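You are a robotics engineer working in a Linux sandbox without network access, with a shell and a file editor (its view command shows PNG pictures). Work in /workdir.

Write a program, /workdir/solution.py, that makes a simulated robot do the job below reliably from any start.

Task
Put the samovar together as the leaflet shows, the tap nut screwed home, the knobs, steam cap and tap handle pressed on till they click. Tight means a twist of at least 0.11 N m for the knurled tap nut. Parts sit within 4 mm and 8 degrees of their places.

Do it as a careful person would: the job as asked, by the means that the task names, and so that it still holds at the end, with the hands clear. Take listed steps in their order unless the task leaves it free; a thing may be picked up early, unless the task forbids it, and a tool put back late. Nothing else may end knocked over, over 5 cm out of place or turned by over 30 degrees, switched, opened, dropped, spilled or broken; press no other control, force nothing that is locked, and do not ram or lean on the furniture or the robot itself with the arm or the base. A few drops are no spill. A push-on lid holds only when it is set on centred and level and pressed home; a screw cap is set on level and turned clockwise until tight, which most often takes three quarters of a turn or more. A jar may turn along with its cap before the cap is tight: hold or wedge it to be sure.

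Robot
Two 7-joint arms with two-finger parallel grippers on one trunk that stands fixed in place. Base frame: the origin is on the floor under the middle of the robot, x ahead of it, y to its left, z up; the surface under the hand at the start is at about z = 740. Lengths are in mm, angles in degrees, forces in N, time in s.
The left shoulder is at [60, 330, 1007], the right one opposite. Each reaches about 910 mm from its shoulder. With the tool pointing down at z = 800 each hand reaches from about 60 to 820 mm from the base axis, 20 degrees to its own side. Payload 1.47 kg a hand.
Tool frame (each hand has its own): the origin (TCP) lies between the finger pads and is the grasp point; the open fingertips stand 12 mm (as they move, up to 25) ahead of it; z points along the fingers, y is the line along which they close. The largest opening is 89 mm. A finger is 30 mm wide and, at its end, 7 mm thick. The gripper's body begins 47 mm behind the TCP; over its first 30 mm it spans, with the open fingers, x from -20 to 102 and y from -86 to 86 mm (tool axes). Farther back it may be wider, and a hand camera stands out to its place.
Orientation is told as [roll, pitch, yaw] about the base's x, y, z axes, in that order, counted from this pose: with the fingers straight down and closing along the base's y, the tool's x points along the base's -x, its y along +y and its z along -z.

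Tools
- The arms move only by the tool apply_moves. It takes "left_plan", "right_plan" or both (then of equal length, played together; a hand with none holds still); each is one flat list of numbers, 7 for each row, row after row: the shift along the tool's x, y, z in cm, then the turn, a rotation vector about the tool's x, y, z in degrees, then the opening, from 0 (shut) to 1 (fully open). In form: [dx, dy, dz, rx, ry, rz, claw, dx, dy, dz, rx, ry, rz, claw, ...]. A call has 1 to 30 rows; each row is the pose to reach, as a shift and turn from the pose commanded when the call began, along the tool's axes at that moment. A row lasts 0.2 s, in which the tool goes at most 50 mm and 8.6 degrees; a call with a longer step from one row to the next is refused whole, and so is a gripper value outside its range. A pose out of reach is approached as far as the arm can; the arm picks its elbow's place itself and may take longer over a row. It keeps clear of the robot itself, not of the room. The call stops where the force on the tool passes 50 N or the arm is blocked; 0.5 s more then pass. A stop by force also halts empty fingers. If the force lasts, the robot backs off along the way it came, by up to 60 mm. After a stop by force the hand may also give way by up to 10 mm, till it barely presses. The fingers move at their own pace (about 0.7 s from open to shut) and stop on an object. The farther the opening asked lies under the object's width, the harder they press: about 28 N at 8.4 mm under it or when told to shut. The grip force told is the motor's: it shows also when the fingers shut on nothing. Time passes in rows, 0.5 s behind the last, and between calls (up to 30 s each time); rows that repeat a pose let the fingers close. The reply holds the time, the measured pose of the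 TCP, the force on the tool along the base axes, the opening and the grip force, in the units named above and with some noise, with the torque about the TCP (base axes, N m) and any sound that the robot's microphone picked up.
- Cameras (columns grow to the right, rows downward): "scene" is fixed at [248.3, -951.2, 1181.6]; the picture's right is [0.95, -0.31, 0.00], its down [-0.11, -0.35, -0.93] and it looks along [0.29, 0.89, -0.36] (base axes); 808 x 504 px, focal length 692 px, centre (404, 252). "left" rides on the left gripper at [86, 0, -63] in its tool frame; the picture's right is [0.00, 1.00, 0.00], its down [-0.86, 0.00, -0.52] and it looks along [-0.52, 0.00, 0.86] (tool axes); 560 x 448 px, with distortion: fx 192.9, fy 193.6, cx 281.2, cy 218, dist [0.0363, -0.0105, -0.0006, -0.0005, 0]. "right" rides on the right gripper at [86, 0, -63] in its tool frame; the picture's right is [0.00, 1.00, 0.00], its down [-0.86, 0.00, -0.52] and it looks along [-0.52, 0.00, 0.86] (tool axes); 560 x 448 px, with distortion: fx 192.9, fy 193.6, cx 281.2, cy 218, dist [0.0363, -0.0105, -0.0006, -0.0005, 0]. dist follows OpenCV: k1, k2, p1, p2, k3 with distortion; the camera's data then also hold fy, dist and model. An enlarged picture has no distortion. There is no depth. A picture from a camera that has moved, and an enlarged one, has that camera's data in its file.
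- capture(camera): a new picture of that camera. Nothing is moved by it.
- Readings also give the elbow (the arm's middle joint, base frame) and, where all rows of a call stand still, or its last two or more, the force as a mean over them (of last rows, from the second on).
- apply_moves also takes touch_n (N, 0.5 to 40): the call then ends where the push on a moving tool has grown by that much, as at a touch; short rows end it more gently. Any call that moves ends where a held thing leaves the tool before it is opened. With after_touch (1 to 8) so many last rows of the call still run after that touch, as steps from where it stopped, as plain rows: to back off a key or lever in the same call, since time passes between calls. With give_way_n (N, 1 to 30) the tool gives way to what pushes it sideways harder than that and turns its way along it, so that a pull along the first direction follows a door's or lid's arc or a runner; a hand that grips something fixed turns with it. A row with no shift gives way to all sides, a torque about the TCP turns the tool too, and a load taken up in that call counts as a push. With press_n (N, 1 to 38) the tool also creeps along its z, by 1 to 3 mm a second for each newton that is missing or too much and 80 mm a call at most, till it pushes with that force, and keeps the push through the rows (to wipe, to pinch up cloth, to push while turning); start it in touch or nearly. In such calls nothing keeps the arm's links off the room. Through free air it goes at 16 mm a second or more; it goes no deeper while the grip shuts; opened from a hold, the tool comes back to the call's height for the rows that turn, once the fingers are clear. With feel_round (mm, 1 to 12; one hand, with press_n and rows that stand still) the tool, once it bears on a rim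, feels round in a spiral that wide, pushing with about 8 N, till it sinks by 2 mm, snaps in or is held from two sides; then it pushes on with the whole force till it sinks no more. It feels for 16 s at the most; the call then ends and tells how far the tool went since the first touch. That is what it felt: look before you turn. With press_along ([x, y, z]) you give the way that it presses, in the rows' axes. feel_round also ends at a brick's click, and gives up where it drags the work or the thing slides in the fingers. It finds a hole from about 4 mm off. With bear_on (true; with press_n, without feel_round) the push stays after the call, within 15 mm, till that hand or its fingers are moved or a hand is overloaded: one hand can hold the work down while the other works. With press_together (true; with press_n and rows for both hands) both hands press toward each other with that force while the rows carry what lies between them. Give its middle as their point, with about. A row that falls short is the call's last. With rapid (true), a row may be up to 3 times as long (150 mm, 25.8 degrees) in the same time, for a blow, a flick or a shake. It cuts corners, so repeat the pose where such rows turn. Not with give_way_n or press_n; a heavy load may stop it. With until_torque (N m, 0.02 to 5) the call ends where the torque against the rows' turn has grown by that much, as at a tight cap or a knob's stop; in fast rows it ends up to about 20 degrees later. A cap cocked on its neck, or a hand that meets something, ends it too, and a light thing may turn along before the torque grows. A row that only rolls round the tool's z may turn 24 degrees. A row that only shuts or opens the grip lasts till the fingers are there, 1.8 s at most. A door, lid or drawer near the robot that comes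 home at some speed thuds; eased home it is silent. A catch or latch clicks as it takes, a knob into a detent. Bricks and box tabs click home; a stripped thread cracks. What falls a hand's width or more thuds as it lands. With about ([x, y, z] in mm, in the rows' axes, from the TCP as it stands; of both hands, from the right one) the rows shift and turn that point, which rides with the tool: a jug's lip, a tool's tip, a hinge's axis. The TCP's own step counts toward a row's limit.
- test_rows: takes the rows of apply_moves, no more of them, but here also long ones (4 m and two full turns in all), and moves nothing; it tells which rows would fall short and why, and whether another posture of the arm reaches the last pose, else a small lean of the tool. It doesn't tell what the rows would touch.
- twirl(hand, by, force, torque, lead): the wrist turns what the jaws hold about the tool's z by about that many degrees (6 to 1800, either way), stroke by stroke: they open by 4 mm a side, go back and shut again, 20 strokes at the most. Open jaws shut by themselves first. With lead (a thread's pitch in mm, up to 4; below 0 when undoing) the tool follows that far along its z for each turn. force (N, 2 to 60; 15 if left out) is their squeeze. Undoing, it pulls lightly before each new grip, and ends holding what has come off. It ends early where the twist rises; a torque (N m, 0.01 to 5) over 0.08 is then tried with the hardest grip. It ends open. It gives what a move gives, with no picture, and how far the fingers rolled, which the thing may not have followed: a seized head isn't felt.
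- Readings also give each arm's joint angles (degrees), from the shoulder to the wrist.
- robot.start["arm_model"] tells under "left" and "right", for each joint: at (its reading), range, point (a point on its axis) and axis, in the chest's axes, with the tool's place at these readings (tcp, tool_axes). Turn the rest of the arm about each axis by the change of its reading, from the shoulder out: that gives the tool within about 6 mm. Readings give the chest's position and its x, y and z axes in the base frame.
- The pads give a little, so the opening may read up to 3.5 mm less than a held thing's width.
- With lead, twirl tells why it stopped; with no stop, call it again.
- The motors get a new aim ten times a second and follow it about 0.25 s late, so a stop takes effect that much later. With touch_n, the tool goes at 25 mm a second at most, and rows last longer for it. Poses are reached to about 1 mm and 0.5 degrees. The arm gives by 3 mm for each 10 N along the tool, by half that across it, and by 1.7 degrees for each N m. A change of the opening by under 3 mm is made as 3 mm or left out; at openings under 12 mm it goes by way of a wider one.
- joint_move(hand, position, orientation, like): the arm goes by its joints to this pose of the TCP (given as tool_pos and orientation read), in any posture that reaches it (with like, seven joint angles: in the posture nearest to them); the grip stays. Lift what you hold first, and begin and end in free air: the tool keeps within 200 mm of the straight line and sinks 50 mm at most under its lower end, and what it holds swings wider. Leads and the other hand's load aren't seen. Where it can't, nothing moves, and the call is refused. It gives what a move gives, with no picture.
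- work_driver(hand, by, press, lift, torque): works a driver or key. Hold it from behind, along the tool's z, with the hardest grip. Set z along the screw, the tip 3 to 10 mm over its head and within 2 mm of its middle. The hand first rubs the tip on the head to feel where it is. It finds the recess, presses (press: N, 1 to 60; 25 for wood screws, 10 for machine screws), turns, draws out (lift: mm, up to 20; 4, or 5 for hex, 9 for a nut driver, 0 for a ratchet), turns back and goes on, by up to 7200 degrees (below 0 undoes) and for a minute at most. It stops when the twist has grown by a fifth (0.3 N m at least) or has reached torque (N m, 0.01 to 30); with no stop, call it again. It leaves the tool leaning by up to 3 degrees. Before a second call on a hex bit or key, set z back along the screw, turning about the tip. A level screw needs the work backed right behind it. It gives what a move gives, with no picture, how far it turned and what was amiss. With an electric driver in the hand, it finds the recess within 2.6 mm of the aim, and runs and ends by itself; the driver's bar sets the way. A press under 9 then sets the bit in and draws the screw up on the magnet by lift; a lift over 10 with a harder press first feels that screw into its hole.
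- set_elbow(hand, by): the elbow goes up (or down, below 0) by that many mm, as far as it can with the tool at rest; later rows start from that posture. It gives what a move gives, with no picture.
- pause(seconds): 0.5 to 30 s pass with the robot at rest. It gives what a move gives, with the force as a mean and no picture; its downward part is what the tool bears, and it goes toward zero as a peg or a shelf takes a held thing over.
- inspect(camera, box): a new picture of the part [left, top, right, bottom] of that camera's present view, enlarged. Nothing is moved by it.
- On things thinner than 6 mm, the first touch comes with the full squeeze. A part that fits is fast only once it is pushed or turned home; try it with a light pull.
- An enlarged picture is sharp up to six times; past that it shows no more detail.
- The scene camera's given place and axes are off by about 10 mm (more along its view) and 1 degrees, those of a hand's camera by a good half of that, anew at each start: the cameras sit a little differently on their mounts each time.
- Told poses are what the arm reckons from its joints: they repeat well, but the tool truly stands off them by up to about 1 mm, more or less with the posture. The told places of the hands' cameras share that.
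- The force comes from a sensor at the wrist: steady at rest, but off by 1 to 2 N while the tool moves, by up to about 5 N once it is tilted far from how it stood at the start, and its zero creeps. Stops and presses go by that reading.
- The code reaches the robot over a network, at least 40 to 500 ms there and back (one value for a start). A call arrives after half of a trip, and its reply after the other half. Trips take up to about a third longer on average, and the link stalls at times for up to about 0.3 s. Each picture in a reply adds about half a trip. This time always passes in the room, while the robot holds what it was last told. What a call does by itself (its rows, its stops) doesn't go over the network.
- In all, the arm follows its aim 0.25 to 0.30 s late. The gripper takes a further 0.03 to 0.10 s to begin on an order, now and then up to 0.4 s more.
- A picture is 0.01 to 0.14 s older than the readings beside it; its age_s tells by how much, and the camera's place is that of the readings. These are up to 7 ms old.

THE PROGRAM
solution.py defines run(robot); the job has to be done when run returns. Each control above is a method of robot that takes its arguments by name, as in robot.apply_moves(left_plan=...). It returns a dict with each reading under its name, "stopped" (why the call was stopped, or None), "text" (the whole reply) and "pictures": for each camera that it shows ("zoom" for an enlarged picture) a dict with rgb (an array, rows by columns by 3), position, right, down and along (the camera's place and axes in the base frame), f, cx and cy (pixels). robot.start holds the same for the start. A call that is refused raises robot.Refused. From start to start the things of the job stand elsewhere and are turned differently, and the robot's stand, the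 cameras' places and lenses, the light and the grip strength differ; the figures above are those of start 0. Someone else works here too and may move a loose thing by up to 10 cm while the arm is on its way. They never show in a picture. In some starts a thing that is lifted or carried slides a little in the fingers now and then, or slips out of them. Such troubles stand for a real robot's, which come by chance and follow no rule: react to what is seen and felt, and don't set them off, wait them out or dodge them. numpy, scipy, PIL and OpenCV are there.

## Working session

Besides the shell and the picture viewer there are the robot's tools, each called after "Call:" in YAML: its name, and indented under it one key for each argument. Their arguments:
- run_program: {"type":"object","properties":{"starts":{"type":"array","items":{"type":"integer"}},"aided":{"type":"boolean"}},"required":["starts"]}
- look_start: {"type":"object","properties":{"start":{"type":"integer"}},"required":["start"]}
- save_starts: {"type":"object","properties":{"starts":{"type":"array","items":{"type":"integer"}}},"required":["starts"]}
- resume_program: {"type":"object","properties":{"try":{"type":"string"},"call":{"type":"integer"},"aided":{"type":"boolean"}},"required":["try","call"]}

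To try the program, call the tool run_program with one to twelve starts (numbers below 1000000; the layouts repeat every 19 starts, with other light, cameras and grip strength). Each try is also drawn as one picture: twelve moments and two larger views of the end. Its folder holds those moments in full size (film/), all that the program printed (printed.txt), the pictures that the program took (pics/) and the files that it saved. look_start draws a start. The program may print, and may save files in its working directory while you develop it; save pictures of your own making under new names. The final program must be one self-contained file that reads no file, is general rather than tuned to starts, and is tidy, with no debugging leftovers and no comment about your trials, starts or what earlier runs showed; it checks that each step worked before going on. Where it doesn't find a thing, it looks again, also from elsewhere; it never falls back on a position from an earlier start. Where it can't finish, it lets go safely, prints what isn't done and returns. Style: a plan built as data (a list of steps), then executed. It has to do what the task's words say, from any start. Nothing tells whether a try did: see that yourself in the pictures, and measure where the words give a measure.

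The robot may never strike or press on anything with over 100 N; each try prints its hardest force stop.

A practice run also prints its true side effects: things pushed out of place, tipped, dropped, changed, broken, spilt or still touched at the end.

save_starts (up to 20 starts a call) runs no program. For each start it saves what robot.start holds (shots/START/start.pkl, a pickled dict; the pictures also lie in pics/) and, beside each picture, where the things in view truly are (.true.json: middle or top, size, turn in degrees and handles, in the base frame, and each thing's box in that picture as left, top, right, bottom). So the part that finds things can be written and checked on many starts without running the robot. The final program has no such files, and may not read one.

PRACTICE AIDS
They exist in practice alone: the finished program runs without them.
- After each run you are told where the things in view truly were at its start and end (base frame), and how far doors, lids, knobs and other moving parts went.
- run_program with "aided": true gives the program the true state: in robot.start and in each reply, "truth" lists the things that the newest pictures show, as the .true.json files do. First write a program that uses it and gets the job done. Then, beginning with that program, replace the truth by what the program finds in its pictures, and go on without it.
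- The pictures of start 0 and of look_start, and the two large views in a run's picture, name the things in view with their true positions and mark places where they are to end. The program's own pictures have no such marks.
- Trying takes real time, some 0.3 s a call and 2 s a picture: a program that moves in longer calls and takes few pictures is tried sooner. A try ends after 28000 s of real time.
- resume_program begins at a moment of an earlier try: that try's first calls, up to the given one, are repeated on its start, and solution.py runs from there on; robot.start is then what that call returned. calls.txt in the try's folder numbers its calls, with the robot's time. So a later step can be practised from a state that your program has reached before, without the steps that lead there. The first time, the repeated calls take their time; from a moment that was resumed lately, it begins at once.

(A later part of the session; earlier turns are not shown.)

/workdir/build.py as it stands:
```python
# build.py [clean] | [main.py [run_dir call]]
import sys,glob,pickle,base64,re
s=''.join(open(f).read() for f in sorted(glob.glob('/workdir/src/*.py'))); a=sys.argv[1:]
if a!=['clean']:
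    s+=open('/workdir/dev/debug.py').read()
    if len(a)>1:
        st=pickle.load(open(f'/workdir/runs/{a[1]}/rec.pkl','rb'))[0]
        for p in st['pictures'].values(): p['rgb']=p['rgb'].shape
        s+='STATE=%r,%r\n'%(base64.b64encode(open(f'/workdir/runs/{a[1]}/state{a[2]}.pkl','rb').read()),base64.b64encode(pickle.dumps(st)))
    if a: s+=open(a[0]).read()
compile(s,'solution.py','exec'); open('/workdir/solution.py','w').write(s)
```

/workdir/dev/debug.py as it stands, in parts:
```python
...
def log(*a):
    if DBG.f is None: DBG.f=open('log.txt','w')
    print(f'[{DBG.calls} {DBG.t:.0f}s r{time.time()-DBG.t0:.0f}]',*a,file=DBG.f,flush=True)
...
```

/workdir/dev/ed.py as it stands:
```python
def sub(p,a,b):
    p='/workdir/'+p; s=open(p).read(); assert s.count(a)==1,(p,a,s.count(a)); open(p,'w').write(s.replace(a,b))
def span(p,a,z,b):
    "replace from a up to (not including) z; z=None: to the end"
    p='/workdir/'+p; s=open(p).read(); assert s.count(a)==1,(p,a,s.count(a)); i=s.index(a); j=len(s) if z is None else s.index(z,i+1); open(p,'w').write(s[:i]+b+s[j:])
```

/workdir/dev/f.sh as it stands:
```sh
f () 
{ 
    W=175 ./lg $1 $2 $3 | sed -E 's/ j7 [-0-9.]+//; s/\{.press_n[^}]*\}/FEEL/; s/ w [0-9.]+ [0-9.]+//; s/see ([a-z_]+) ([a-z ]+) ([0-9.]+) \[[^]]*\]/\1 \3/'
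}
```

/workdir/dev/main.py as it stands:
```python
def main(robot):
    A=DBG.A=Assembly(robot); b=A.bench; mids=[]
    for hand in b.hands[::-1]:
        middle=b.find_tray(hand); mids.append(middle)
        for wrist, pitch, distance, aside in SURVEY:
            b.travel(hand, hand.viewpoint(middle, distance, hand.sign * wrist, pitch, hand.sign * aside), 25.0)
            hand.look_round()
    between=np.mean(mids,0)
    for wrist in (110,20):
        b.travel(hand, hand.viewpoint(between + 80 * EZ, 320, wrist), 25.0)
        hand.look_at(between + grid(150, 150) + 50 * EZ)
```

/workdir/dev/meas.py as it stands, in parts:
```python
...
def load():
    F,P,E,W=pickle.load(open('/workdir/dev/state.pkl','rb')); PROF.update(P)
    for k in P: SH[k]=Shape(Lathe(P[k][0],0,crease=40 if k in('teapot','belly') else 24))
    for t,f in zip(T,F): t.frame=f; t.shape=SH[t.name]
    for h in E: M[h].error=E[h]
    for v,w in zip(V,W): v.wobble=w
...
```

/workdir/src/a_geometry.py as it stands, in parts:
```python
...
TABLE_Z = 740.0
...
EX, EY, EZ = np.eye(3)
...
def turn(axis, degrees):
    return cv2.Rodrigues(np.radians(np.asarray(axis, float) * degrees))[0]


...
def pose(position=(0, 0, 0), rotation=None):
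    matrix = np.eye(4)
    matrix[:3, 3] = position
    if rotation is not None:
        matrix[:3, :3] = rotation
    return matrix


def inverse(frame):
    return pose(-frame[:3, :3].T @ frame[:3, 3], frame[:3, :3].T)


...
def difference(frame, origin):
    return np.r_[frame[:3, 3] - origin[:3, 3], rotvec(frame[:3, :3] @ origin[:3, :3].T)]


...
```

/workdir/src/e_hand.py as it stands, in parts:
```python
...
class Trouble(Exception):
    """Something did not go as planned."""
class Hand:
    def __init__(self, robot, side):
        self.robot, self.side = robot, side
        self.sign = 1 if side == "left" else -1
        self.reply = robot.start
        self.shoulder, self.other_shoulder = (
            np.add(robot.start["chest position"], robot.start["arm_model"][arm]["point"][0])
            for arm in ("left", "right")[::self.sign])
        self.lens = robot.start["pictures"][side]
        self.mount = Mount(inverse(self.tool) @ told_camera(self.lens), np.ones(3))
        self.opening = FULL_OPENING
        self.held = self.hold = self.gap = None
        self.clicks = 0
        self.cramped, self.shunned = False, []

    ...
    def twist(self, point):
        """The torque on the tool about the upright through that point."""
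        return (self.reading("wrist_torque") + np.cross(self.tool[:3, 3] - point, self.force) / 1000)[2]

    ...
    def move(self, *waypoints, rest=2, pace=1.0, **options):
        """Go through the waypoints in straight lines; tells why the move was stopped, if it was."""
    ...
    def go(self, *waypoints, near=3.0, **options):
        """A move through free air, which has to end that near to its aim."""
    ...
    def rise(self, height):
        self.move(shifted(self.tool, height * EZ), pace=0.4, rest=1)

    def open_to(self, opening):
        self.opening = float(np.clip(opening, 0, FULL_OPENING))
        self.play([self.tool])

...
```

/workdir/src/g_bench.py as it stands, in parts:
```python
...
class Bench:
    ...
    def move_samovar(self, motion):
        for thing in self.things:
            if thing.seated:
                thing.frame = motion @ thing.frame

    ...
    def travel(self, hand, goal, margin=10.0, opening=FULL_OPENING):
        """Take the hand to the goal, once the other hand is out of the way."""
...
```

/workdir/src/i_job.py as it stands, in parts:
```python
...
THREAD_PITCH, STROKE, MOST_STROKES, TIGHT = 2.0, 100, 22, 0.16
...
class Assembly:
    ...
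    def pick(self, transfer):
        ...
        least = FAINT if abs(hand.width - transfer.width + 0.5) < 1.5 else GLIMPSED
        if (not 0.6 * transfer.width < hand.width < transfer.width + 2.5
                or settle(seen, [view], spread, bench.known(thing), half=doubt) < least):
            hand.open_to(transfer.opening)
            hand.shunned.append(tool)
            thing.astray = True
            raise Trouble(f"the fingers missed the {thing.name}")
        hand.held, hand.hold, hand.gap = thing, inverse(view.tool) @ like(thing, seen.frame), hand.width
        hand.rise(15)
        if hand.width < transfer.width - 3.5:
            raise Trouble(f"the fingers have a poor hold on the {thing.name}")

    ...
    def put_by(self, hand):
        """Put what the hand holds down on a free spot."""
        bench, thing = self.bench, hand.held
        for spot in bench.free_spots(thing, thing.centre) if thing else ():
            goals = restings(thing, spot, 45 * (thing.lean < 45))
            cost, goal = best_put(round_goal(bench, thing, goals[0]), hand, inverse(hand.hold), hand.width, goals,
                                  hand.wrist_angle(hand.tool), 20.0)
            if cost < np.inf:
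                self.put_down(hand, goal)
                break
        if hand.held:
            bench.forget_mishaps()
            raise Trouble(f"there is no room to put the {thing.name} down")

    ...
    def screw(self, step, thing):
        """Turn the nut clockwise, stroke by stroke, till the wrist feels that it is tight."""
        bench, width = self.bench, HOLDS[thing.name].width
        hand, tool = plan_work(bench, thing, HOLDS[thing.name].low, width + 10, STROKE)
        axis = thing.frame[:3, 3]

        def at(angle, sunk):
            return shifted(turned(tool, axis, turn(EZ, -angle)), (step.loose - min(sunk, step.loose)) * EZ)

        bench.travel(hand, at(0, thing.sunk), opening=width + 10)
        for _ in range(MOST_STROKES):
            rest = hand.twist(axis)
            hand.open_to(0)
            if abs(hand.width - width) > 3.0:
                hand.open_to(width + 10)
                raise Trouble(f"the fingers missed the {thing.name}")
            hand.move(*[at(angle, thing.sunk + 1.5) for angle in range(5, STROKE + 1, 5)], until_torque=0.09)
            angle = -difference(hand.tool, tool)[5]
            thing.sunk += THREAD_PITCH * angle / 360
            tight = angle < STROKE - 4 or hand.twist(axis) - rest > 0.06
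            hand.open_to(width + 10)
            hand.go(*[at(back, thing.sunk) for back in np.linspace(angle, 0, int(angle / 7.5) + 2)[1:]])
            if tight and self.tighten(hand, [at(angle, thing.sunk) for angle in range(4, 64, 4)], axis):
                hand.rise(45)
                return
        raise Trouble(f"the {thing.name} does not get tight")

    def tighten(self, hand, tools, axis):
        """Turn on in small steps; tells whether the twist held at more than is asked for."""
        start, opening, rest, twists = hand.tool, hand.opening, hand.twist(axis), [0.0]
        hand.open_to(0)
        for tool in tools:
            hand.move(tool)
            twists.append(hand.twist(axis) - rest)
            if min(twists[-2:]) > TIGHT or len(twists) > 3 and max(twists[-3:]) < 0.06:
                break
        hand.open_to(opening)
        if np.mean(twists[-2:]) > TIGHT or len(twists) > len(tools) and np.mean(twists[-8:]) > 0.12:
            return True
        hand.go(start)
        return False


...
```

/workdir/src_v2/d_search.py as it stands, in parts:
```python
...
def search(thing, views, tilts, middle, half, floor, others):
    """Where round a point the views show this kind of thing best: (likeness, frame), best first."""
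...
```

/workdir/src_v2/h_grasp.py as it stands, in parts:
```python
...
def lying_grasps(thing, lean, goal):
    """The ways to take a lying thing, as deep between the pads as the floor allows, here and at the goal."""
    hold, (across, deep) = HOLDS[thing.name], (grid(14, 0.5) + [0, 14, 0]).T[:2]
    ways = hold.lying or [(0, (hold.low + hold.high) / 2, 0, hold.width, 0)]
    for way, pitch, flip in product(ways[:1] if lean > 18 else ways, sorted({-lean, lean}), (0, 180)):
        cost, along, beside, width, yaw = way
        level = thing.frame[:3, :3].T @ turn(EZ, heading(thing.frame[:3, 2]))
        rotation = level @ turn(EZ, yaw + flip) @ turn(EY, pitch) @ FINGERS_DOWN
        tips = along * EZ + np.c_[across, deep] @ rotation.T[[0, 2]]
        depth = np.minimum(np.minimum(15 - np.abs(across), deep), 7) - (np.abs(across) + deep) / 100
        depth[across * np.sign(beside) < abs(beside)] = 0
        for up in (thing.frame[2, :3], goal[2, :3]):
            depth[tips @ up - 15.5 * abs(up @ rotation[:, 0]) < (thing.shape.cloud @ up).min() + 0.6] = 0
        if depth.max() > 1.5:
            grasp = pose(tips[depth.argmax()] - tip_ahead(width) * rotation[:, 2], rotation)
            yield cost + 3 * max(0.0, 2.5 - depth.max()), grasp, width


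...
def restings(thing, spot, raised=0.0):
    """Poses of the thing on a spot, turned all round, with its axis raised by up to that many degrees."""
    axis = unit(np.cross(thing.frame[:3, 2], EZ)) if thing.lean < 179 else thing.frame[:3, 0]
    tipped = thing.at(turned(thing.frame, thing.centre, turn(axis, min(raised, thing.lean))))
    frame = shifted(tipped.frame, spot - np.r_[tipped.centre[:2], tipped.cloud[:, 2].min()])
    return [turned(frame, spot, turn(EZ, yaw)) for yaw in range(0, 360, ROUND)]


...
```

```bash
cd /workdir && export OMP_NUM_THREADS=1 && python3 m.py v/a.jpg 3 560 runs/017_start71/o322*body.jpg runs/017_start71/o325*jpg runs/017_start71/o347*jpg runs/017_start71/o381*body.jpg runs/017_start71/o384*jpg runs/017_start71/o395*jpg; source dev/f.sh; f 017_start71 396 420 | cut -c1-150; sed -n '69,123p' src/d_search.py; sed -n '12,46p' src/b_parts.py
```

```text
[396] r 8 t5.0 [716.9,-56.9,887.3] [1.8,-30.0,86.0] F [-0.5,1.1,0.2] TOUCH5
[397] r 9 t5.0 [715.6,-57.0,886.9] [1.1,-30.0,86.5] F [0.2,0.8,0.5] Tz 0.04 TOUCH7
[398] r 8 t5.0 [717.0,-56.6,887.4] [1.1,-29.9,86.5] F [-0.7,-0.2,-0.4] TOUCH6
[399] r 8 t5.0 [714.5,-56.8,884.3] [1.5,-29.6,87.2] F [-1.0,2.7,-2.3] Tz 0.2 TOUCH7
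[400] r 8 t5.0 [716.7,-57.0,886.9] [1.2,-29.8,86.1] F [-0.7,1.1,0.0] TOUCH7
[401] r 8 t5.0 [716.9,-59.0,887.9] [1.2,-29.8,86.6] F [-1.0,0.7,0.1] TOUCH5
[402] r 3 [716.5,-57.1,900.6] [1.2,-29.8,86.6] F [-0.4,0.4,-0.6] Tz -0.03 
[403] follow_slide 0.95 at [748.54 -40.1 892.77] lean 90.2 err (([0.55,0.73,0.63]),86,-86.0)
[403] see_base 0.59 at [719.6 65.47 740.] lean 0.0 err (([0.62,1.9 ,-0.]),0,-91.0)
[404] r 11 t3.0 [716.6,-57.0,887.0] [1.2,-29.8,86.2] F [-0.4,1.0,0.3] TOUCH9
[405] r 6 t8.0 [716.7,-57.0,886.6] [1.3,-29.9,86.4] F [-2.0,-1.7,0.6] Tz 0.11 TOUCH5
[406] follow_slide 0.94 at [748.75 -40.37 878.68] lean 90.1 err (([-0.24,0.55,0.61]),86,-88.0)
[407] r 8 t5.0 [717.3,-54.4,888.7] [1.7,-30.0,86.6] F [-3.1,-0.5,0.5] Tz 0.06 TOUCH5
[408] r 10 t5.0 [715.1,-56.8,886.3] [0.8,-29.7,86.9] F [0.3,1.1,0.4] Tz 0.23 TOUCH9
[409] r 9 t5.0 [716.9,-54.0,888.5] [1.5,-29.6,85.5] F [-0.8,0.2,0.6] TOUCH6
[410] r 11 t5.0 [716.1,-58.1,887.4] [1.3,-30.1,86.6] F [0.5,2.3,0.7] TOUCH9
[411] r 9 t5.0 [714.6,-55.5,887.6] [1.3,-30.0,86.5] F [-0.3,0.1,-0.1] TOUCH7
[412] r 9 t5.0 [716.8,-57.6,887.2] [1.3,-30.0,86.1] F [-1.2,1.1,-0.1] TOUCH7
[413] r 5 [717.4,-57.4,900.2] [0.9,-29.8,86.8] F [-0.3,0.7,-0.6] Tz -0.03 
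[413] !! trouble in place the grip does not go into its place
[414] r 5 t10.0 [716.6,-57.1,920.3] [0.8,-29.8,86.8] F [-0.3,0.9,-0.6] Tz -0.03 
[414] plan grip right cost 7.1 tilt 18>18 open 38 to [747.83 -39.8 870.]
[415] r 15 [720.0,-39.9,962.6] [0.0,17.5,178.4] F [0.1,0.5,-0.3] 
[416] pick 0.95 at [714.4 -8.32 944.23] lean 89.9 err (([-0.73,0.69,-0.71]),38,0.0)
[417] r 14 t8.0 [707.8,-37.1,963.2] [18.4,16.7,-84.6] F [-0.1,0.7,-0.5] Tz -0.03 
[418] r 1 [707.9,-37.1,963.5] [18.4,16.7,-84.6] F [-0.1,0.6,-0.5] Tz -0.03 
[420] r 1 [707.9,-37.1,963.4] [18.4,16.7,-84.6] F [-0.1,0.6,-0.5] 
[420] !! trouble in place the fingers missed the grip
def likeness(thing, views, others=()):
    """How well the views bear out the thing in its place, from 0 to 1; None if they don't show it."""
    edges, weights, colours = [], [], []
    for view in views:
        points, normals, outline = view.edges_of(thing, others)
        if len(points) > 12:
            edges.append(view.edge_support(points, normals, max(1.1, 0.35 * view.scale(thing.centre))))
            weights.append(np.where(outline, 1.0, 0.4))
            every = slice(None, None, 1 + len(thing.shape.skin) // 300)
            skin = carry(thing.frame, thing.shape.skin[every])
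            seen = view.sees(skin, [thing, *others])
            colours.append(view.colour_distance(skin[seen], thing.shape.colours[every][seen]) < 1.5)
    if not edges:
        return None
    colours = np.concatenate(colours)
    tint = min(1.0, 0.6 + colours.sum() / max(len(colours), 1))
    return tint * float(np.average(np.concatenate(edges), weights=np.concatenate(weights)))


def shift_scores(thing, views, shifts, step, others=()):
    """The summed support of the thing's edges for each shift of it, and the most that it could be."""
    total, count = np.zeros(len(shifts)), 8.0
    for view in views:
        points, normals, outline = view.edges_of(thing, others, spacing=7.0)
        every = slice(None, None, 1 + len(points) // 150)
        weights = np.where(outline[every], 1.0, 0.4)
        slack = max(1.2, 0.6 * step * view.scale(thing.centre))
        total += view.edge_support(points[every] + shifts[:, None], normals[every], slack) @ weights
        count += weights.sum()
    return total, count


def grid(half, step, axes=(EX, EY)):
    line = step * np.arange(-round(half / step), round(half / step) + 1)
    return np.array(list(product(line, repeat=len(axes)))) @ np.array(axes)


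def yaws(half, step):
    return [turn(EZ, angle) for angle in grid(half, step, [1.0])]


def settle(thing, views, spread, others=(), half=4.0, axes=(EX, EY), turns=(np.eye(3),), pivot=None):
    """Search round the thing's supposed pose, fit it there and tell its likeness."""
    step = max(0.7, half / 10)
    shifts, tried = grid(half, step, axes), []
    for rotation in turns:
        frame = turned(thing.frame, thing.centre if pivot is None else pivot[:3, 3], rotation)
        support, most = shift_scores(thing.at(frame), views, shifts, step, others)
        far = np.linalg.norm(shifts, axis=1) / half + min(1.0, np.linalg.norm(rotvec(rotation)) / 4)
        evidence = support - (0.25 + 0.01 * far) * most
        tried.append((evidence.max(), shifted(frame, shifts[evidence.argmax()])))
    thing.frame = max(tried, key=lambda item: item[0])[1]
    fit([thing], views, spread, others, pivot=pivot)
    return likeness(thing, views, others) or 0.0

def chain(points, radius, colour):
    return [rod(a, b, radius, colour) for a, b in zip(points, points[1:])]


def fork(side, y):
    return [rod((side * 68, y, 124.2), (side * 112, y, 124.2), 2.8, BRASS),
            *[rod((side * x, y, 127), (side * x, y, 137), 1.9, BRASS) for x in (FORK_X - 5.8, FORK_X + 5.8)]]


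def stud(at, boss, radius, top):
    return Lathe([(0, 9), (boss, 9), (boss, BOSS_Z), (radius, BOSS_Z), (radius, top - 0.8),
                  (radius - 0.8, top), (0, top)], BRASS, at)


SHAPES = {
    "body": Shape(
        Lathe([(0, 5), (46, 5), (46, 11), (27, 21), (27, 36.4), (44.9, 44.7), (60.5, 60.9), (68.1, 74.9),
               (71.7, 93.8), (71.6, 111), (70.5, 126), (66.2, 150), (63, 150), (68.5, 110), (66, 80),
               (57, 62), (47, 52), (26, 52), (26, 59), (24, 59), (22, 55), (22, 52), (0, 52)],
              BRASS, crease=40.0),
        Lathe([(0, 43.5), (4.4, 43.5), (5.4, 57.6), (10, 62), (10, 88), (8, 88), (7, 87), (7, 66), (0, 66)],
              BRASS, TAP_AT),
        Lathe([(22.8, 4), (25.2, 4), (25.2, 7.2), (23, 7.2)], BRASS, RING_AT),
        rod((0, -66, 73.5), (0, -110, 73.5), 6, BRASS),
        *[rod((0, y, 0), (0, y, 4), radius, BRASS, drawn=False) for y, radius in ((0, 70), (-80, 55), (-141, 44))],
        *[lathe for side, y in product((-1, 1), (-FORK_Y, FORK_Y)) for lathe in fork(side, y)]),
    "drip bowl": Shape(Lathe([(0, 0), (21.5, 0), (22, 5), (27.9, 13.7), (29, 27), (27, 27), (26.3, 14.7),
                              (20, 5), (0, 5)], COPPER, crease=35.0)),
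    "tap cone": Shape(Lathe([(0, 0), (5, 0), (6.5, 1.5), (6.5, 22), (5, 22), (5, 45), (4, 46), (0, 46)], PALE)),
    "tap nut": Shape(Lathe([(10.5, 0), (13.5, 0), (13.5, 12), (5.5, 12), (5.5, 9), (10.5, 9)], BRASS)),
    "tap handle": Shape(Lathe([(0, 11), (5.2, 11), (5.2, 0), (8.5, 0), (8.5, 16), (0, 16)], BRASS),
                        torus((0, 0, 27), EY, 12.9, 2.85, BRASS)),
    "grip": Shape(Lathe([(0, 9), (6.6, 9), (8.9, 13), (8.9, 49), (6.6, 53), (0, 53)], COPPER, crease=50.0),
                  rod((0, 0, 0), (0, 0, 9), 2.7, PALE), rod((0, 0, 53), (0, 0, 62), 2.7, PALE)),
    "fire tube": Shape(Lathe([(18.5, 0), (21, 0), (21, 140), (18.5, 140)], COPPER)),
```

View /workdir/v/a.jpg

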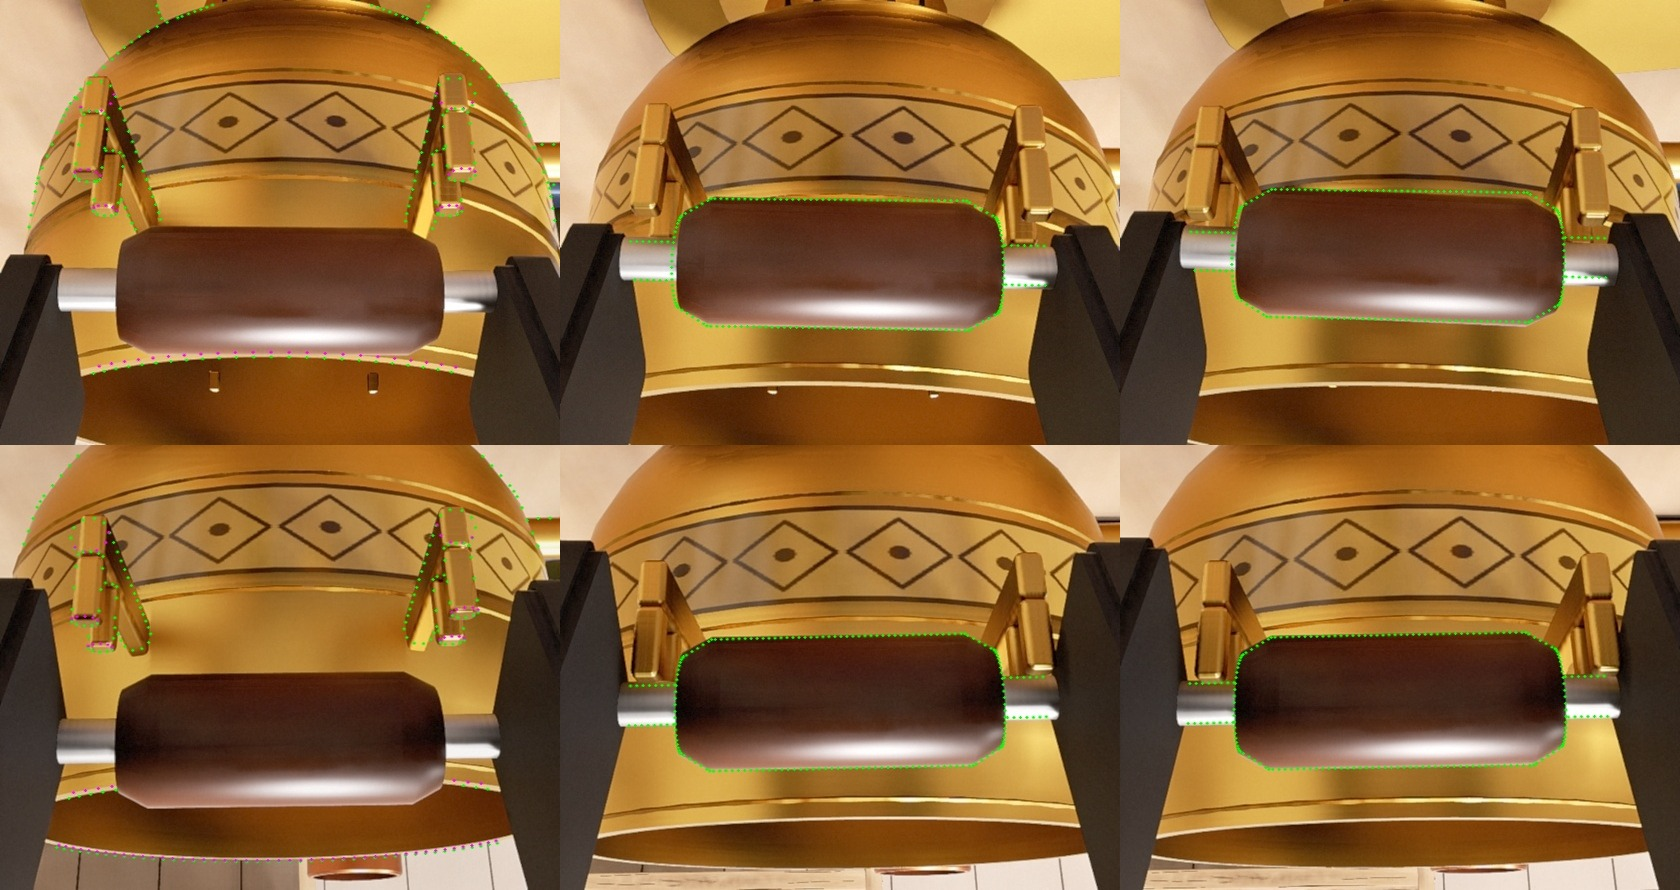

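```bash
cd /workdir; python3 - <<'E'
import glob,re
for f in sorted(glob.glob('runs/01[67]_*/log.txt')):
    L=open(f).read().split('\n'); cur=None; out=[]
    for l in L:
        m=re.search(r'plan grip (\w+) cost (\S+) tilt (\S+) open (\d+) to \[(.*)\]',l)
        if m: cur=[m[3],m[4],0,[]] if float(m[5].split()[2])>850 else None
        elif cur:
            if "'touch_n': 5.0" in l: cur[2]+=1
            if 'see_base' in l: cur[3].append(l.split('body ')[1].split()[0])
            if '  set grip' in l or '!! trouble' in l: out.append('%s/%s pecks %d %s%s'%(cur[0],cur[1],cur[2],','.join(cur[3][:2]),' FAIL' if '!!' in l else '')); cur=None
    print(f[5:16],' | '.join(out[:4]))
E
```

```text
016_start39 -0>-0/82 pecks 0  FAIL | 0>-2/38 pecks 18 0.4,0.68 FAIL | -0>-1/38 pecks 12 0.7,0.72 | -18>-3/82 pecks 0  FAIL
016_start42 -0>-0/32 pecks 6 0.44,0.46 | -10>5/82 pecks 0 0.68
016_start43 -0>-1/38 pecks 0 0.69 | 0>-1/38 pecks 0 0.72
016_start44 -0>-1/38 pecks 0 0.73 | 10>-5/82 pecks 0 0.61
016_start45 -0>-1/38 pecks 2 0.72 | 0>0/38 pecks 4 0.54
016_start49 -0>-1/38 pecks 0 0.69 | -0>-1/38 pecks 0 0.7
016_start51 
016_start53 -0>1/38 pecks 0 0.66,0.68 | -0>-1/28 pecks 0 0.65
016_start54 -0>-1/76 pecks 6 0.4,0.7 | -0>-0/38 pecks 0 0.75
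016_start56 0>-1/38 pecks 0 0.73 | 0>-1/38 pecks 0 0.71
017_start50 -0>0/82 pecks 0 0.58 | 0>0/38 pecks 0 0.66
017_start57 -0>15/82 pecks 18 0.54,0.53 FAIL | -0>0/38 pecks 0 0.67 | 0>0/38 pecks 0 0.7
017_start58 0>-0/82 pecks 10 0.36,0.59 | -18>-3/82 pecks 0 0.73
017_start59 0>0/38 pecks 5 0.66,0.7 | 0>0/38 pecks 0 0.65
017_start60 -0>0/38 pecks 4 0.72 | -0>0/82 pecks 0 0.76
017_start65 0>-0/38 pecks 14 0.26,0.75 | 0>-0/82 pecks 6 0.65
017_start66 0>-0/38 pecks 0 0.73 | 0>-0/38 pecks 0 0.65
017_start67 0>-0/82 pecks 0 0.64,0.68 | 0>0/28 pecks 0 0.69
017_start70 0>0/38 pecks 0 0.7 | 0>0/82 pecks 0 0.72
017_start71 0>0/38 pecks 0 0.57,0.71 | 0>30/82 pecks 0  FAIL | 0>-30/82 pecks 18 0.68,0.63 FAIL | -0>-30/82 pecks 18 0.54,0.54 FAIL
017_start74 0>-0/38 pecks 0 0.65,0.78 | 0>0/38 pecks 0 0.68
017_start75 
```

```bash
cd /workdir && python3 - <<'E'
exec(open('dev/ed.py').read())
sub('src/h_grasp.py','''here and at the goal."""
    hold, (across''','''here and at the goal.

    The less exact ways cost more if the goal is a seat.
    """
    weight = 2.2 if goal[2, 3] > TABLE_Z + 60 else 1.0
    hold, (across''')
sub('src/h_grasp.py','yield cost + 3 * max','yield weight * cost + 3 * max')
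sub('src/e_hand.py','self.held = self.hold = self.gap = None','self.held = self.hold = self.gap = self.source = None')
sub('src/i_job.py','''        hand.rise(15)
''','''        hand.source = thing.at(thing.frame)
        hand.rise(15)
''')
sub('src/i_job.py','"""Put what the hand holds down on a free spot."""','"""Put what the hand holds down on a free spot, the way up that it was found."""')
sub('src/i_job.py','restings(thing, spot, 45 * (thing.lean < 45))','restings(hand.source, spot, 45 * (hand.source.lean < 45))')
E
source dev/f.sh; f 017_start67 126 136 | cut -c1-170; f 017_start59 222 233 | cut -c1-200; awk '/^def needed_lift/,/^$/' src/a_geometry.py; awk '/^def hand_boxes/,/^$/' src/a_geometry.py
```

```text
[126] r 1 [507.4,53.6,850.3] [0.1,0.0,129.9] F [-0.1,-0.1,0.0] 
[127] r 16 [511.6,51.0,850.3] [0.2,0.0,-131.0] F [-3.0,3.3,0.8] 
[128] r 1 [507.7,54.5,851.0] [0.0,0.1,-130.6] F [-6.9,7.1,1.9] 
[129] r 22 {'until_torque': 0.09} [507.9,52.7,850.2] [0.0,-0.1,129.6] F [-9.8,4.6,5.5] Tz 0.03 
[130] r 1 [507.9,52.7,850.2] [0.0,-0.1,129.7] F [0.1,-0.3,0.3] 
[131] r 16 [512.7,50.7,848.2] [0.1,0.2,-131.0] F [-3.6,5.1,0.1] Tz -0.04 
[132] r 3 [511.0,49.6,849.0] [0.4,-0.2,-130.8] F [-1.4,2.0,-0.1] 
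[132] !! trouble in screw the right hand fell short of its aim
[133] r 5 t10.0 [511.8,47.6,868.6] [0.6,-0.3,-131.0] F [-0.2,-0.1,0.1] 
[134] r 2 [511.5,48.6,939.0] [0.6,-0.3,-131.0] F [-0.2,-0.1,-0.5] 
[135] r 21 [328.9,-485.7,1078.3] [0.2,0.0,159.1] F [0.1,0.0,0.2] 
[136] r 4 [329.7,-485.4,1117.5] [0.2,0.1,159.1] F [0.2,-0.3,0.2] 
[222] r 20 [357.2,-27.1,814.1] [1.7,61.0,174.1] F [-0.6,0.9,0.3] Tz -0.09 
[223] r 3 t8.0 [356.1,-25.7,783.2] [1.7,61.0,174.1] F [-0.7,0.9,0.4] Tz -0.09 
[224] follow_slide 0.89 at [376.46 -27.96 757.17] lean 7.4 err (([1.17,-0.39,-1.63]),7,86.0)
[225] r 5 t2.5 [355.8,-25.2,766.5] [1.6,61.0,174.0] F [-0.7,1.0,1.2] Tz -0.09 TOUCH5
[226] r 1 [355.8,-25.2,766.4] [1.6,61.0,174.0] F [-0.6,0.9,0.8] Tz -0.09 
[227] r 3 [355.9,-25.6,796.9] [1.6,60.9,174.0] F [-0.5,1.0,0.5] Tz -0.12 
[228] r 2 [355.6,-25.4,839.5] [1.6,60.8,174.0] F [-0.5,1.0,0.6] Tz -0.11 
[229] r 12 [356.7,-18.5,840.9] [-8.0,51.8,160.2] F [-0.3,1.0,0.7] Tz -0.1 right hand out of reach,approached as far as the arm can: row 2 (row 2: the arm wo
[230] r 10 [356.7,-18.8,841.0] [-8.0,51.9,160.2] F [-0.2,1.0,0.5] Tz -0.11 right hand out of reach,approached as far as the arm can: row 1 (row 1: the arm w
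[230] !! trouble in place the right hand fell short of its aim
[231] r 5 t10.0 [357.0,-19.5,860.7] [-8.0,51.8,160.2] F [-0.3,1.2,0.5] Tz -0.13 
[232] r 19 [327.5,-484.7,1077.2] [-0.4,-0.3,58.8] F [0.5,0.8,-0.1] 
[233] r 4 [327.5,-484.5,1117.0] [-0.4,-0.3,58.8] F [0.6,0.8,-0.3] 
def needed_lift(tool, boxes, cloud, margin, least=-np.inf):
    """How far the tool has to rise till its boxes keep the margin from the cloud, and from then on."""
    boxes = boxes + [[-margin], [margin]]
    middles, halves = carry(tool, boxes.mean(1)), np.ptp(boxes, axis=1) @ np.abs(tool[:3, :3].T) / 2
    cloud = cloud[((cloud > (middles - halves).min(0) + [0, 0, least])
                   & (cloud < (middles + halves).max(0) + [0, 0, np.inf])).all(1)]
    x, y, z = cloud.T.copy()
    down, lift = 1e-9 - tool[2, :3], least
    for (low, high), middle, half in zip(boxes, middles, halves):
        near = (np.abs(x - middle[0]) < half[0]) & (np.abs(y - middle[1]) < half[1]) & (z > middle[2] - half[2] + lift)
        if near.any():
            points = local(tool, cloud[near])
            first, second = (low - points) / down, (high - points) / down
            enter, leave = np.minimum(first, second).max(1), np.maximum(first, second).min(1)
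            lift = leave[enter < leave].max(initial=lift)
    return lift

def hand_boxes(opening):
    """The hand as boxes (low corner, high corner) in the tool frame; the pads come first."""
    y, tip = opening / 2, tip_ahead(opening)
    finger = [((-15.5, y, tip - 38), (15.5, y + 6.5, tip)),
              ((-8, y, tip - 52), (8, y + 12.5, tip - 8)),
              ((-18, min(y, 8 + y / 2), -47), (18, y + 17, tip - 40)),
              ((-8, y + 10, -50), (8, y + 32, tip - 52)),
              ((-7, 30, -85), (7, min(y + 51, 86), tip - 59 - min(opening / 3, 10)))]
    boxes = []
    for low, high in finger:
        boxes += [(low, high), ((low[0], -high[1], low[2]), (high[0], -low[1], high[2]))]
    boxes += [((-21, -49, -85), (21, 49, -47)), ((-30, -25, -85), (30, 25, -47)),
              ((-37, -48, -180), (37, 48, -85)), ((-56, -17, -118), (-30, 17, -82)),
              ((72, -15, -100), (109, 15, -62)), ((30, -10, -125), (88, 10, -85)),
              ((-55, -55, -290), (55, 55, -180))]
    return np.array(boxes, float)
```

```bash
cd /workdir && python3 - <<'E'
import pickle
st,rec=pickle.load(open('runs/017_start67/rec.pkl','rb'))
for r in rec:
    if 108<=r[0]<=133 and r[1]=='apply_moves':
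        q=r[3]; print(r[0],len(r[2]['right_plan'])//7,q['right_tool_pos'],q['right_orientation'][2],q['right_contact_force'],q['right_joint angles'],q['right_elbow'],q['right_gripper_width'])
    if r[0] in(131,132): print([l for l in r[3]['text'].split('\n') if not l.startswith(('left_','right_','chest'))])
    if 90<r[0]<170 and r[3].get('truth'):
        print(r[0],[(t['centre'],t['yaw']) for t in r[3]['truth'] if t['name']=='samovar body'])
E
```

```text
91 [([572.0, 53.0, 815.0], -90.0)]
92 [([572.0, 53.0, 815.0], -90.0)]
93 [([572.0, 53.0, 815.0], -90.0)]
94 [([572.0, 53.0, 815.0], -90.0)]
95 [([572.0, 53.0, 815.0], -90.0)]
96 [([572.0, 53.0, 815.0], -90.0)]
97 [([572.0, 53.0, 815.0], -90.0)]
98 [([572.0, 53.0, 815.0], -90.0)]
99 [([572.0, 53.0, 815.0], -90.0)]
100 [([572.0, 53.0, 815.0], -90.0)]
101 [([572.0, 53.0, 815.0], -90.0)]
102 [([572.0, 53.0, 815.0], -90.0)]
103 [([572.0, 53.0, 815.0], -90.0)]
104 [([572.0, 53.0, 815.0], -90.0)]
105 [([572.0, 53.0, 815.0], -90.0)]
106 [([572.0, 53.0, 815.0], -90.0)]
107 [([572.0, 53.0, 815.0], -90.0)]
108 2 [346.2, -394.3, 788.3] -104.4 [-0.2, -0.2, -0.4] [-107.3, 34.7, 101.3, 156.6, -65.0, 60.1, -28.8] [62.1, -495.8, 1253.9] 27.3
108 [([572.0, 53.0, 815.0], -90.0)]
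109 1 [345.9, -393.8, 813.4] -104.4 [0.1, 0.0, -0.3] [-112.4, 38.4, 109.0, 156.3, -61.8, 65.6, -31.1] [42.0, -505.0, 1247.1] 27.3
109 [([572.0, 53.0, 815.0], -90.0)]
110 20 [507.6, 54.5, 900.5] -60.8 [-0.1, -0.1, -0.2] [7.5, 45.4, 58.5, 83.5, -53.0, 85.2, -46.9] [280.0, -255.9, 1193.0] 27.3
110 [([572.0, 53.0, 815.0], -90.0)]
111 3 [506.2, 54.8, 896.7] -60.8 [-0.3, -0.2, -0.3] [7.5, 45.5, 58.3, 83.9, -53.0, 84.7, -46.6] [280.0, -255.9, 1193.0] 27.3
111 [([572.0, 53.0, 815.0], -90.0)]
112 [([572.0, 53.0, 815.0], -90.0)]
113 19 [506.6, 54.5, 855.1] -60.8 [0.0, -0.6, 0.5] [7.4, 48.8, 57.1, 86.3, -56.0, 81.2, -44.2] [291.1, -255.0, 1179.1] 27.3
113 [([571.0, 55.0, 815.0], -90.0)]
114 1 [506.0, 55.3, 855.0] -60.8 [-0.1, -0.3, 0.3] [7.5, 48.8, 57.1, 86.2, -56.0, 81.3, -44.1] [291.1, -255.0, 1179.1] 38.5
114 [([571.0, 55.0, 815.0], -90.0)]
115 3 [506.7, 55.7, 885.3] -60.8 [0.0, -0.1, 0.3] [7.6, 46.6, 58.0, 84.3, -53.9, 83.9, -45.9] [283.9, -255.0, 1188.1] 38.5
115 [([571.0, 55.0, 815.0], -90.0)]
116 [([571.0, 55.0, 815.0], -90.0)]
117 1 [506.4, 55.9, 888.4] -60.8 [0.1, 0.0, 0.1] [7.7, 46.3, 58.1, 84.1, -53.7, 84.2, -46.1] [283.0, -255.0, 1189.0] 38.5
117 [([571.0, 55.0, 815.0], -90.0)]
118 11 [509.1, 51.8, 885.7] -130.4 [-0.1, -0.1, 0.1] [-2.8, 41.2, 57.1, 92.4, -37.0, 66.9, 13.2] [277.0, -297.2, 1208.8] 38.5
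118 [([571.0, 55.0, 815.0], -90.0)]
119 3 [508.1, 53.1, 852.0] -130.4 [0.2, -0.2, 0.4] [-1.3, 43.6, 54.5, 93.7, -38.9, 63.8, 14.3] [285.0, -292.1, 1198.0] 38.5
119 [([571.0, 55.0, 815.0], -90.0)]
120 1 [506.8, 54.2, 851.9] -130.3 [-2.1, 1.8, 0.4] [-1.2, 43.7, 54.6, 93.7, -38.8, 63.8, 14.3] [285.0, -292.1, 1198.0] 27.3
120 [([571.0, 55.0, 815.0], -90.0)]
121 22 [506.7, 54.3, 851.2] 129.6 [-4.3, 2.6, 1.4] [10.6, 35.4, 37.0, 95.3, -24.2, 57.7, 106.1] [255.2, -260.8, 1222.0] 27.3
121 [([571.0, 55.0, 815.0], -90.0)]
122 1 [506.8, 54.4, 851.3] 129.6 [0.0, 0.0, 0.2] [10.7, 35.4, 36.9, 95.2, -24.1, 57.7, 106.1] [253.8, -261.0, 1222.2] 37.2
122 [([571.0, 55.0, 815.0], -90.0)]
123 16 [511.2, 51.2, 850.2] -130.5 [-1.8, 1.8, 1.1] [-1.1, 42.6, 53.0, 94.5, -37.8, 61.9, 13.5] [282.1, -291.8, 1201.2] 38.0
123 [([571.0, 55.0, 815.0], -90.0)]
124 1 [507.2, 54.5, 850.7] -130.3 [-6.3, 4.9, 2.0] [-1.6, 43.3, 54.3, 94.6, -38.4, 62.3, 14.1] [284.1, -294.1, 1198.9] 27.3
124 [([571.0, 55.0, 815.0], -90.0)]
125 22 [507.4, 53.7, 850.3] 129.8 [-7.6, 5.2, 2.0] [10.5, 35.5, 37.1, 95.2, -24.5, 57.7, 106.1] [255.0, -261.1, 1221.0] 27.3
125 [([571.0, 54.0, 815.0], -90.0)]
126 1 [507.4, 53.6, 850.3] 129.9 [-0.1, -0.1, 0.0] [10.6, 35.5, 37.0, 95.3, -24.4, 57.7, 106.0] [255.0, -261.1, 1221.0] 37.2
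126 [([571.0, 54.0, 815.0], -90.0)]
127 16 [511.6, 51.0, 850.3] -131.0 [-3.0, 3.3, 0.8] [-1.4, 43.6, 54.0, 93.8, -39.0, 63.2, 14.6] [284.8, -293.0, 1198.1] 38.5
127 [([571.0, 54.0, 815.0], -90.0)]
128 1 [507.7, 54.5, 851.0] -130.6 [-6.9, 7.1, 1.9] [-1.3, 43.5, 54.4, 94.1, -38.8, 63.0, 14.6] [285.2, -292.1, 1199.1] 27.3
128 [([571.0, 54.0, 815.0], -90.0)]
129 22 [507.9, 52.7, 850.2] 129.6 [-9.8, 4.6, 5.5] [10.2, 35.5, 37.3, 95.4, -24.5, 57.6, 106.1] [255.2, -263.0, 1221.1] 27.3
129 [([572.0, 54.0, 815.0], -90.0)]
130 1 [507.9, 52.7, 850.2] 129.7 [0.1, -0.3, 0.3] [10.3, 35.4, 37.2, 95.5, -24.4, 57.5, 105.9] [255.0, -261.9, 1222.0] 37.2
130 [([572.0, 54.0, 815.0], -90.0)]
131 16 [512.7, 50.7, 848.2] -131.0 [-3.6, 5.1, 0.1] [-1.6, 43.8, 54.0, 94.0, -39.1, 62.7, 14.6] [286.0, -294.0, 1196.8] 38.5
['t: 265.4', "right joints allow a turn about the tool's z of: [180.0, -200.0]"]
131 [([572.0, 54.0, 815.0], -90.0)]
132 3 [511.0, 49.6, 849.0] -130.8 [-1.4, 2.0, -0.1] [-1.4, 43.5, 54.0, 94.0, -39.1, 63.3, 14.5] [285.2, -293.1, 1198.0] 37.7
['t: 266.6', "right joints allow a turn about the tool's z of: [180.0, -200.0]"]
132 [([572.0, 54.0, 815.0], -90.0)]
133 5 [511.8, 47.6, 868.6] -131.0 [-0.2, -0.1, 0.1] [-1.8, 41.8, 54.8, 93.1, -37.5, 65.4, 13.7] [278.8, -293.9, 1205.0] 37.2
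133 [([572.0, 54.0, 815.0], -90.0)]
134 [([572.0, 54.0, 815.0], -90.0)]
135 [([572.0, 54.0, 815.0], -90.0)]
136 [([572.0, 54.0, 815.0], -90.0)]
137 [([572.0, 54.0, 815.0], -90.0)]
138 [([572.0, 54.0, 815.0], -90.0)]
139 [([572.0, 54.0, 815.0], -90.0)]
140 [([572.0, 54.0, 815.0], -90.0)]
141 [([572.0, 54.0, 815.0], -90.0)]
142 [([572.0, 54.0, 815.0], -90.0)]
143 [([572.0, 54.0, 815.0], -90.0)]
144 [([572.0, 54.0, 815.0], -90.0)]
145 [([572.0, 53.0, 815.0], -90.0)]
146 [([572.0, 53.0, 815.0], -90.0)]
147 [([572.0, 53.0, 815.0], -90.0)]
148 [([572.0, 53.0, 815.0], -90.0)]
149 [([572.0, 53.0, 815.0], -90.0)]
150 [([572.0, 53.0, 815.0], -90.0)]
151 [([572.0, 53.0, 815.0], -90.0)]
152 [([572.0, 53.0, 815.0], -90.0)]
153 [([572.0, 53.0, 815.0], -90.0)]
154 [([572.0, 53.0, 815.0], -90.0)]
155 [([572.0, 53.0, 815.0], -90.0)]
156 [([572.0, 53.0, 815.0], -90.0)]
157 [([572.0, 53.0, 815.0], -90.0)]
158 [([572.0, 53.0, 815.0], -90.0)]
159 [([572.0, 53.0, 815.0], -90.0)]
160 [([572.0, 53.0, 815.0], -90.0)]
161 [([572.0, 53.0, 815.0], -90.0)]
162 [([572.0, 53.0, 815.0], -90.0)]
163 [([572.0, 53.0, 815.0], -90.0)]
164 [([572.0, 53.0, 815.0], -90.0)]
165 [([572.0, 53.0, 815.0], -90.0)]
166 [([572.0, 53.0, 815.0], -90.0)]
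167 [([572.0, 53.0, 815.0], -90.0)]
168 [([572.0, 53.0, 815.0], -90.0)]
169 [([572.0, 53.0, 815.0], -90.0)]
```

```bash
cd /workdir && export OMP_NUM_THREADS=1 && python3 - <<'E'
exec(open('dev/ed.py').read())
span('src/i_job.py','''        axis = thing.frame[:3, 3]

        def at(''','''    def tighten(''','''        grasp = inverse(thing.frame) @ tool

        def at(angle, ahead=0.0):
            return thing.frame @ pose(max(step.loose - thing.sunk - ahead, 0.0) * EZ, turn(EZ, -angle)) @ grasp

        bench.travel(hand, at(0), opening=width + 10)
        for _ in range(MOST_STROKES):
            rest = hand.twist(thing.centre)
            hand.open_to(0)
            if abs(hand.width - width) > 3.0:
                hand.open_to(width + 10)
                raise Trouble(f"the fingers missed the {thing.name}")
            hand.move(*[at(angle, 1.5) for angle in range(5, STROKE + 1, 5)], until_torque=0.09)
            angle = -difference(hand.tool, tool)[5]
            thing.sunk += THREAD_PITCH * angle / 360
            bench.move_samovar(pose((hand.tool - at(angle))[:3, 3] * [1, 1, 0]))
            tight = angle < STROKE - 4 or hand.twist(thing.centre) - rest > 0.06
            hand.open_to(width + 10)
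            hand.go(*map(at, np.linspace(angle, 0, int(angle / 7.5) + 2)[1:]))
            if np.linalg.norm((hand.tool - at(0))[:2, 3]) > 1.2:
                hand.go(at(0))
            if tight and self.tighten(hand, [at(angle) for angle in range(4, 64, 4)], thing.centre):
                hand.rise(45)
                return
        raise Trouble(f"the {thing.name} does not get tight")

''')
E
(timeout 550 python3 dev/plantest.py 0 1 2 3 4 5 6 7 8 9 > /tmp/p1.txt 2>&1 &) ; timeout 550 python3 dev/plantest.py 10 11 12 13 14 15 16 17 18 > /tmp/p2.txt 2>&1; sleep 15; cat /tmp/p1.txt /tmp/p2.txt | sed 's/tap handle/H/g; s/drip bowl/bowl/g' | cut -c1-330
```

```text
0 19s [560. -16.] 88 H:r1(0,0) >132 H:r5(-33,62) >19 H:r1(0,0) grip:r7(0,0) basket:r5(0,0) knob:l9(-10,-10) knob:r5(-10,-10)
1 30s [433. -37.] 172 H:r4(-35,60) >115 H:r1(0,0) grip:r11(-18,-18) >177 basket:r5(0,0) knob:l8(18,18)
2 12s [490.  87.] 172 H:r5(0,0) >49 H:r4(57,-35) >135 H:r1(0,0) basket:l5(0,0)
3 7s [563.  23.] 175 H:r3(0,0) >138 H:l6(57,-38) >21 H:r2(0,0) grip:r5(0,0) >72 basket:r5(0,0) strainer:r5(0,0)
4 29s [451. -99.] 179 H:r5(-35,60) >42 H:r2(0,0) grip:l6(0,0) >323 grip:r7(-10,-10) >78 basket:r5(0,0)
5 9s [463. 100.] 176 tap nut:l8(18,18) H:r2(0,0) >183 H:l6(-35,60) >154 H:l1(0,0) basket:l5(0,0)
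6 43s [451. -45.] -172 H:r5(-35,60) >65 H:r2(0,0) grip:l8(10,10) >125 basket:r5(0,0) knob:r5(-10,-10)
7 6s [528. -35.] 168 tap nut:r5(0,0) H:r5(-35,60) >115 H:r2(0,0) basket:r5(0,0) knob:r6(-10,-10)
8 50s [469.  -8.] 3 H:r8(0,0) >154 H:r6(-33,62) >23 H:r2(0,0) grip:r5(0,0) >220 basket:r5(0,0) knob:r8(10,10)
9 9s [458.  26.] 102 H:r1(0,0) >164 H:l5(-35,60) >49 H:l2(0,0) basket:r5(0,0) steam cap:l6(-10,-10)
10 14s [626.  53.] -180 H:r2(0,0) >95 H:r5(-35,60) >145 H:l2(0,0) grip:l5(0,0) >143 >154 basket:l8(10,10) >179 strainer:l6(10,10) teapot lid:r7(18,18)
11 9s [604. -73.] 84 H:r4(0,0) >96 H:r4(60,-35) >165 H:r2(0,0) grip:r5(0,0) basket:r5(0,0) lid:l5(-10,-10) teapot:l6(10,10)
12 5s [582.  -6.] -172 H:r3(60,-35) >143 H:r1(0,0) grip:r6(0,0) basket:r5(0,0) strainer:r5(0,0)
13 80s [409.  83.] -8 tap nut:r7(0,0) H:r8(0,0) >138 H:l5(57,-38) >18 H:l2(0,0) basket:r5(0,0)
14 223s [719.  64.] 179 H:r3(0,0) >135 H:r4(-35,60) >141 H:l2(0,0) >163 grip:r5(0,0) >182 grip:r7(0,15) >148 basket:l10(18,18) lid:l6(10,10) steam cap:r8(18,18) >252 knob:l6(10,10) click knob:l(-10) knob:r10(-25,-25) click knob:r(18) crown:l6(10,10) teapot:l8(18,18) >95 strainer:l10(25,25) >227 teapot lid:l8(25,25)
15 73s [464.  -1.] -179 tap nut:l5(10,10) H:r4(0,0) >96 H:r4(-33,62) >97 H:r2(0,0) grip:l9(10,10) >208 basket:l5(0,0)
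16 39s [403.  74.] 6 H:r8(0,0) >137 H:r5(-33,62) >20 H:l2(0,0) >96 >108 basket:r5(0,0)
17 6s [516.  83.] -93 H:r7(-35,60) >184 H:r2(0,0) basket:r5(0,0) knob:r5(-10,-10) strainer:r5(0,0)
18 34s [470. -28.] -178 H:r2(0,0) >157 H:r4(60,-35) >149 H:r1(0,0) basket:r5(0,0) knob:l12(10,10)
```

```bash
cd /workdir && python3 build.py && rm -rf src_v3 && cp -r src src_v3; df -h /workdir | tail -1; du -sh runs
```

```text
/dev/vda        252G  5.5G   76G   7% /
3.8G	runs
```

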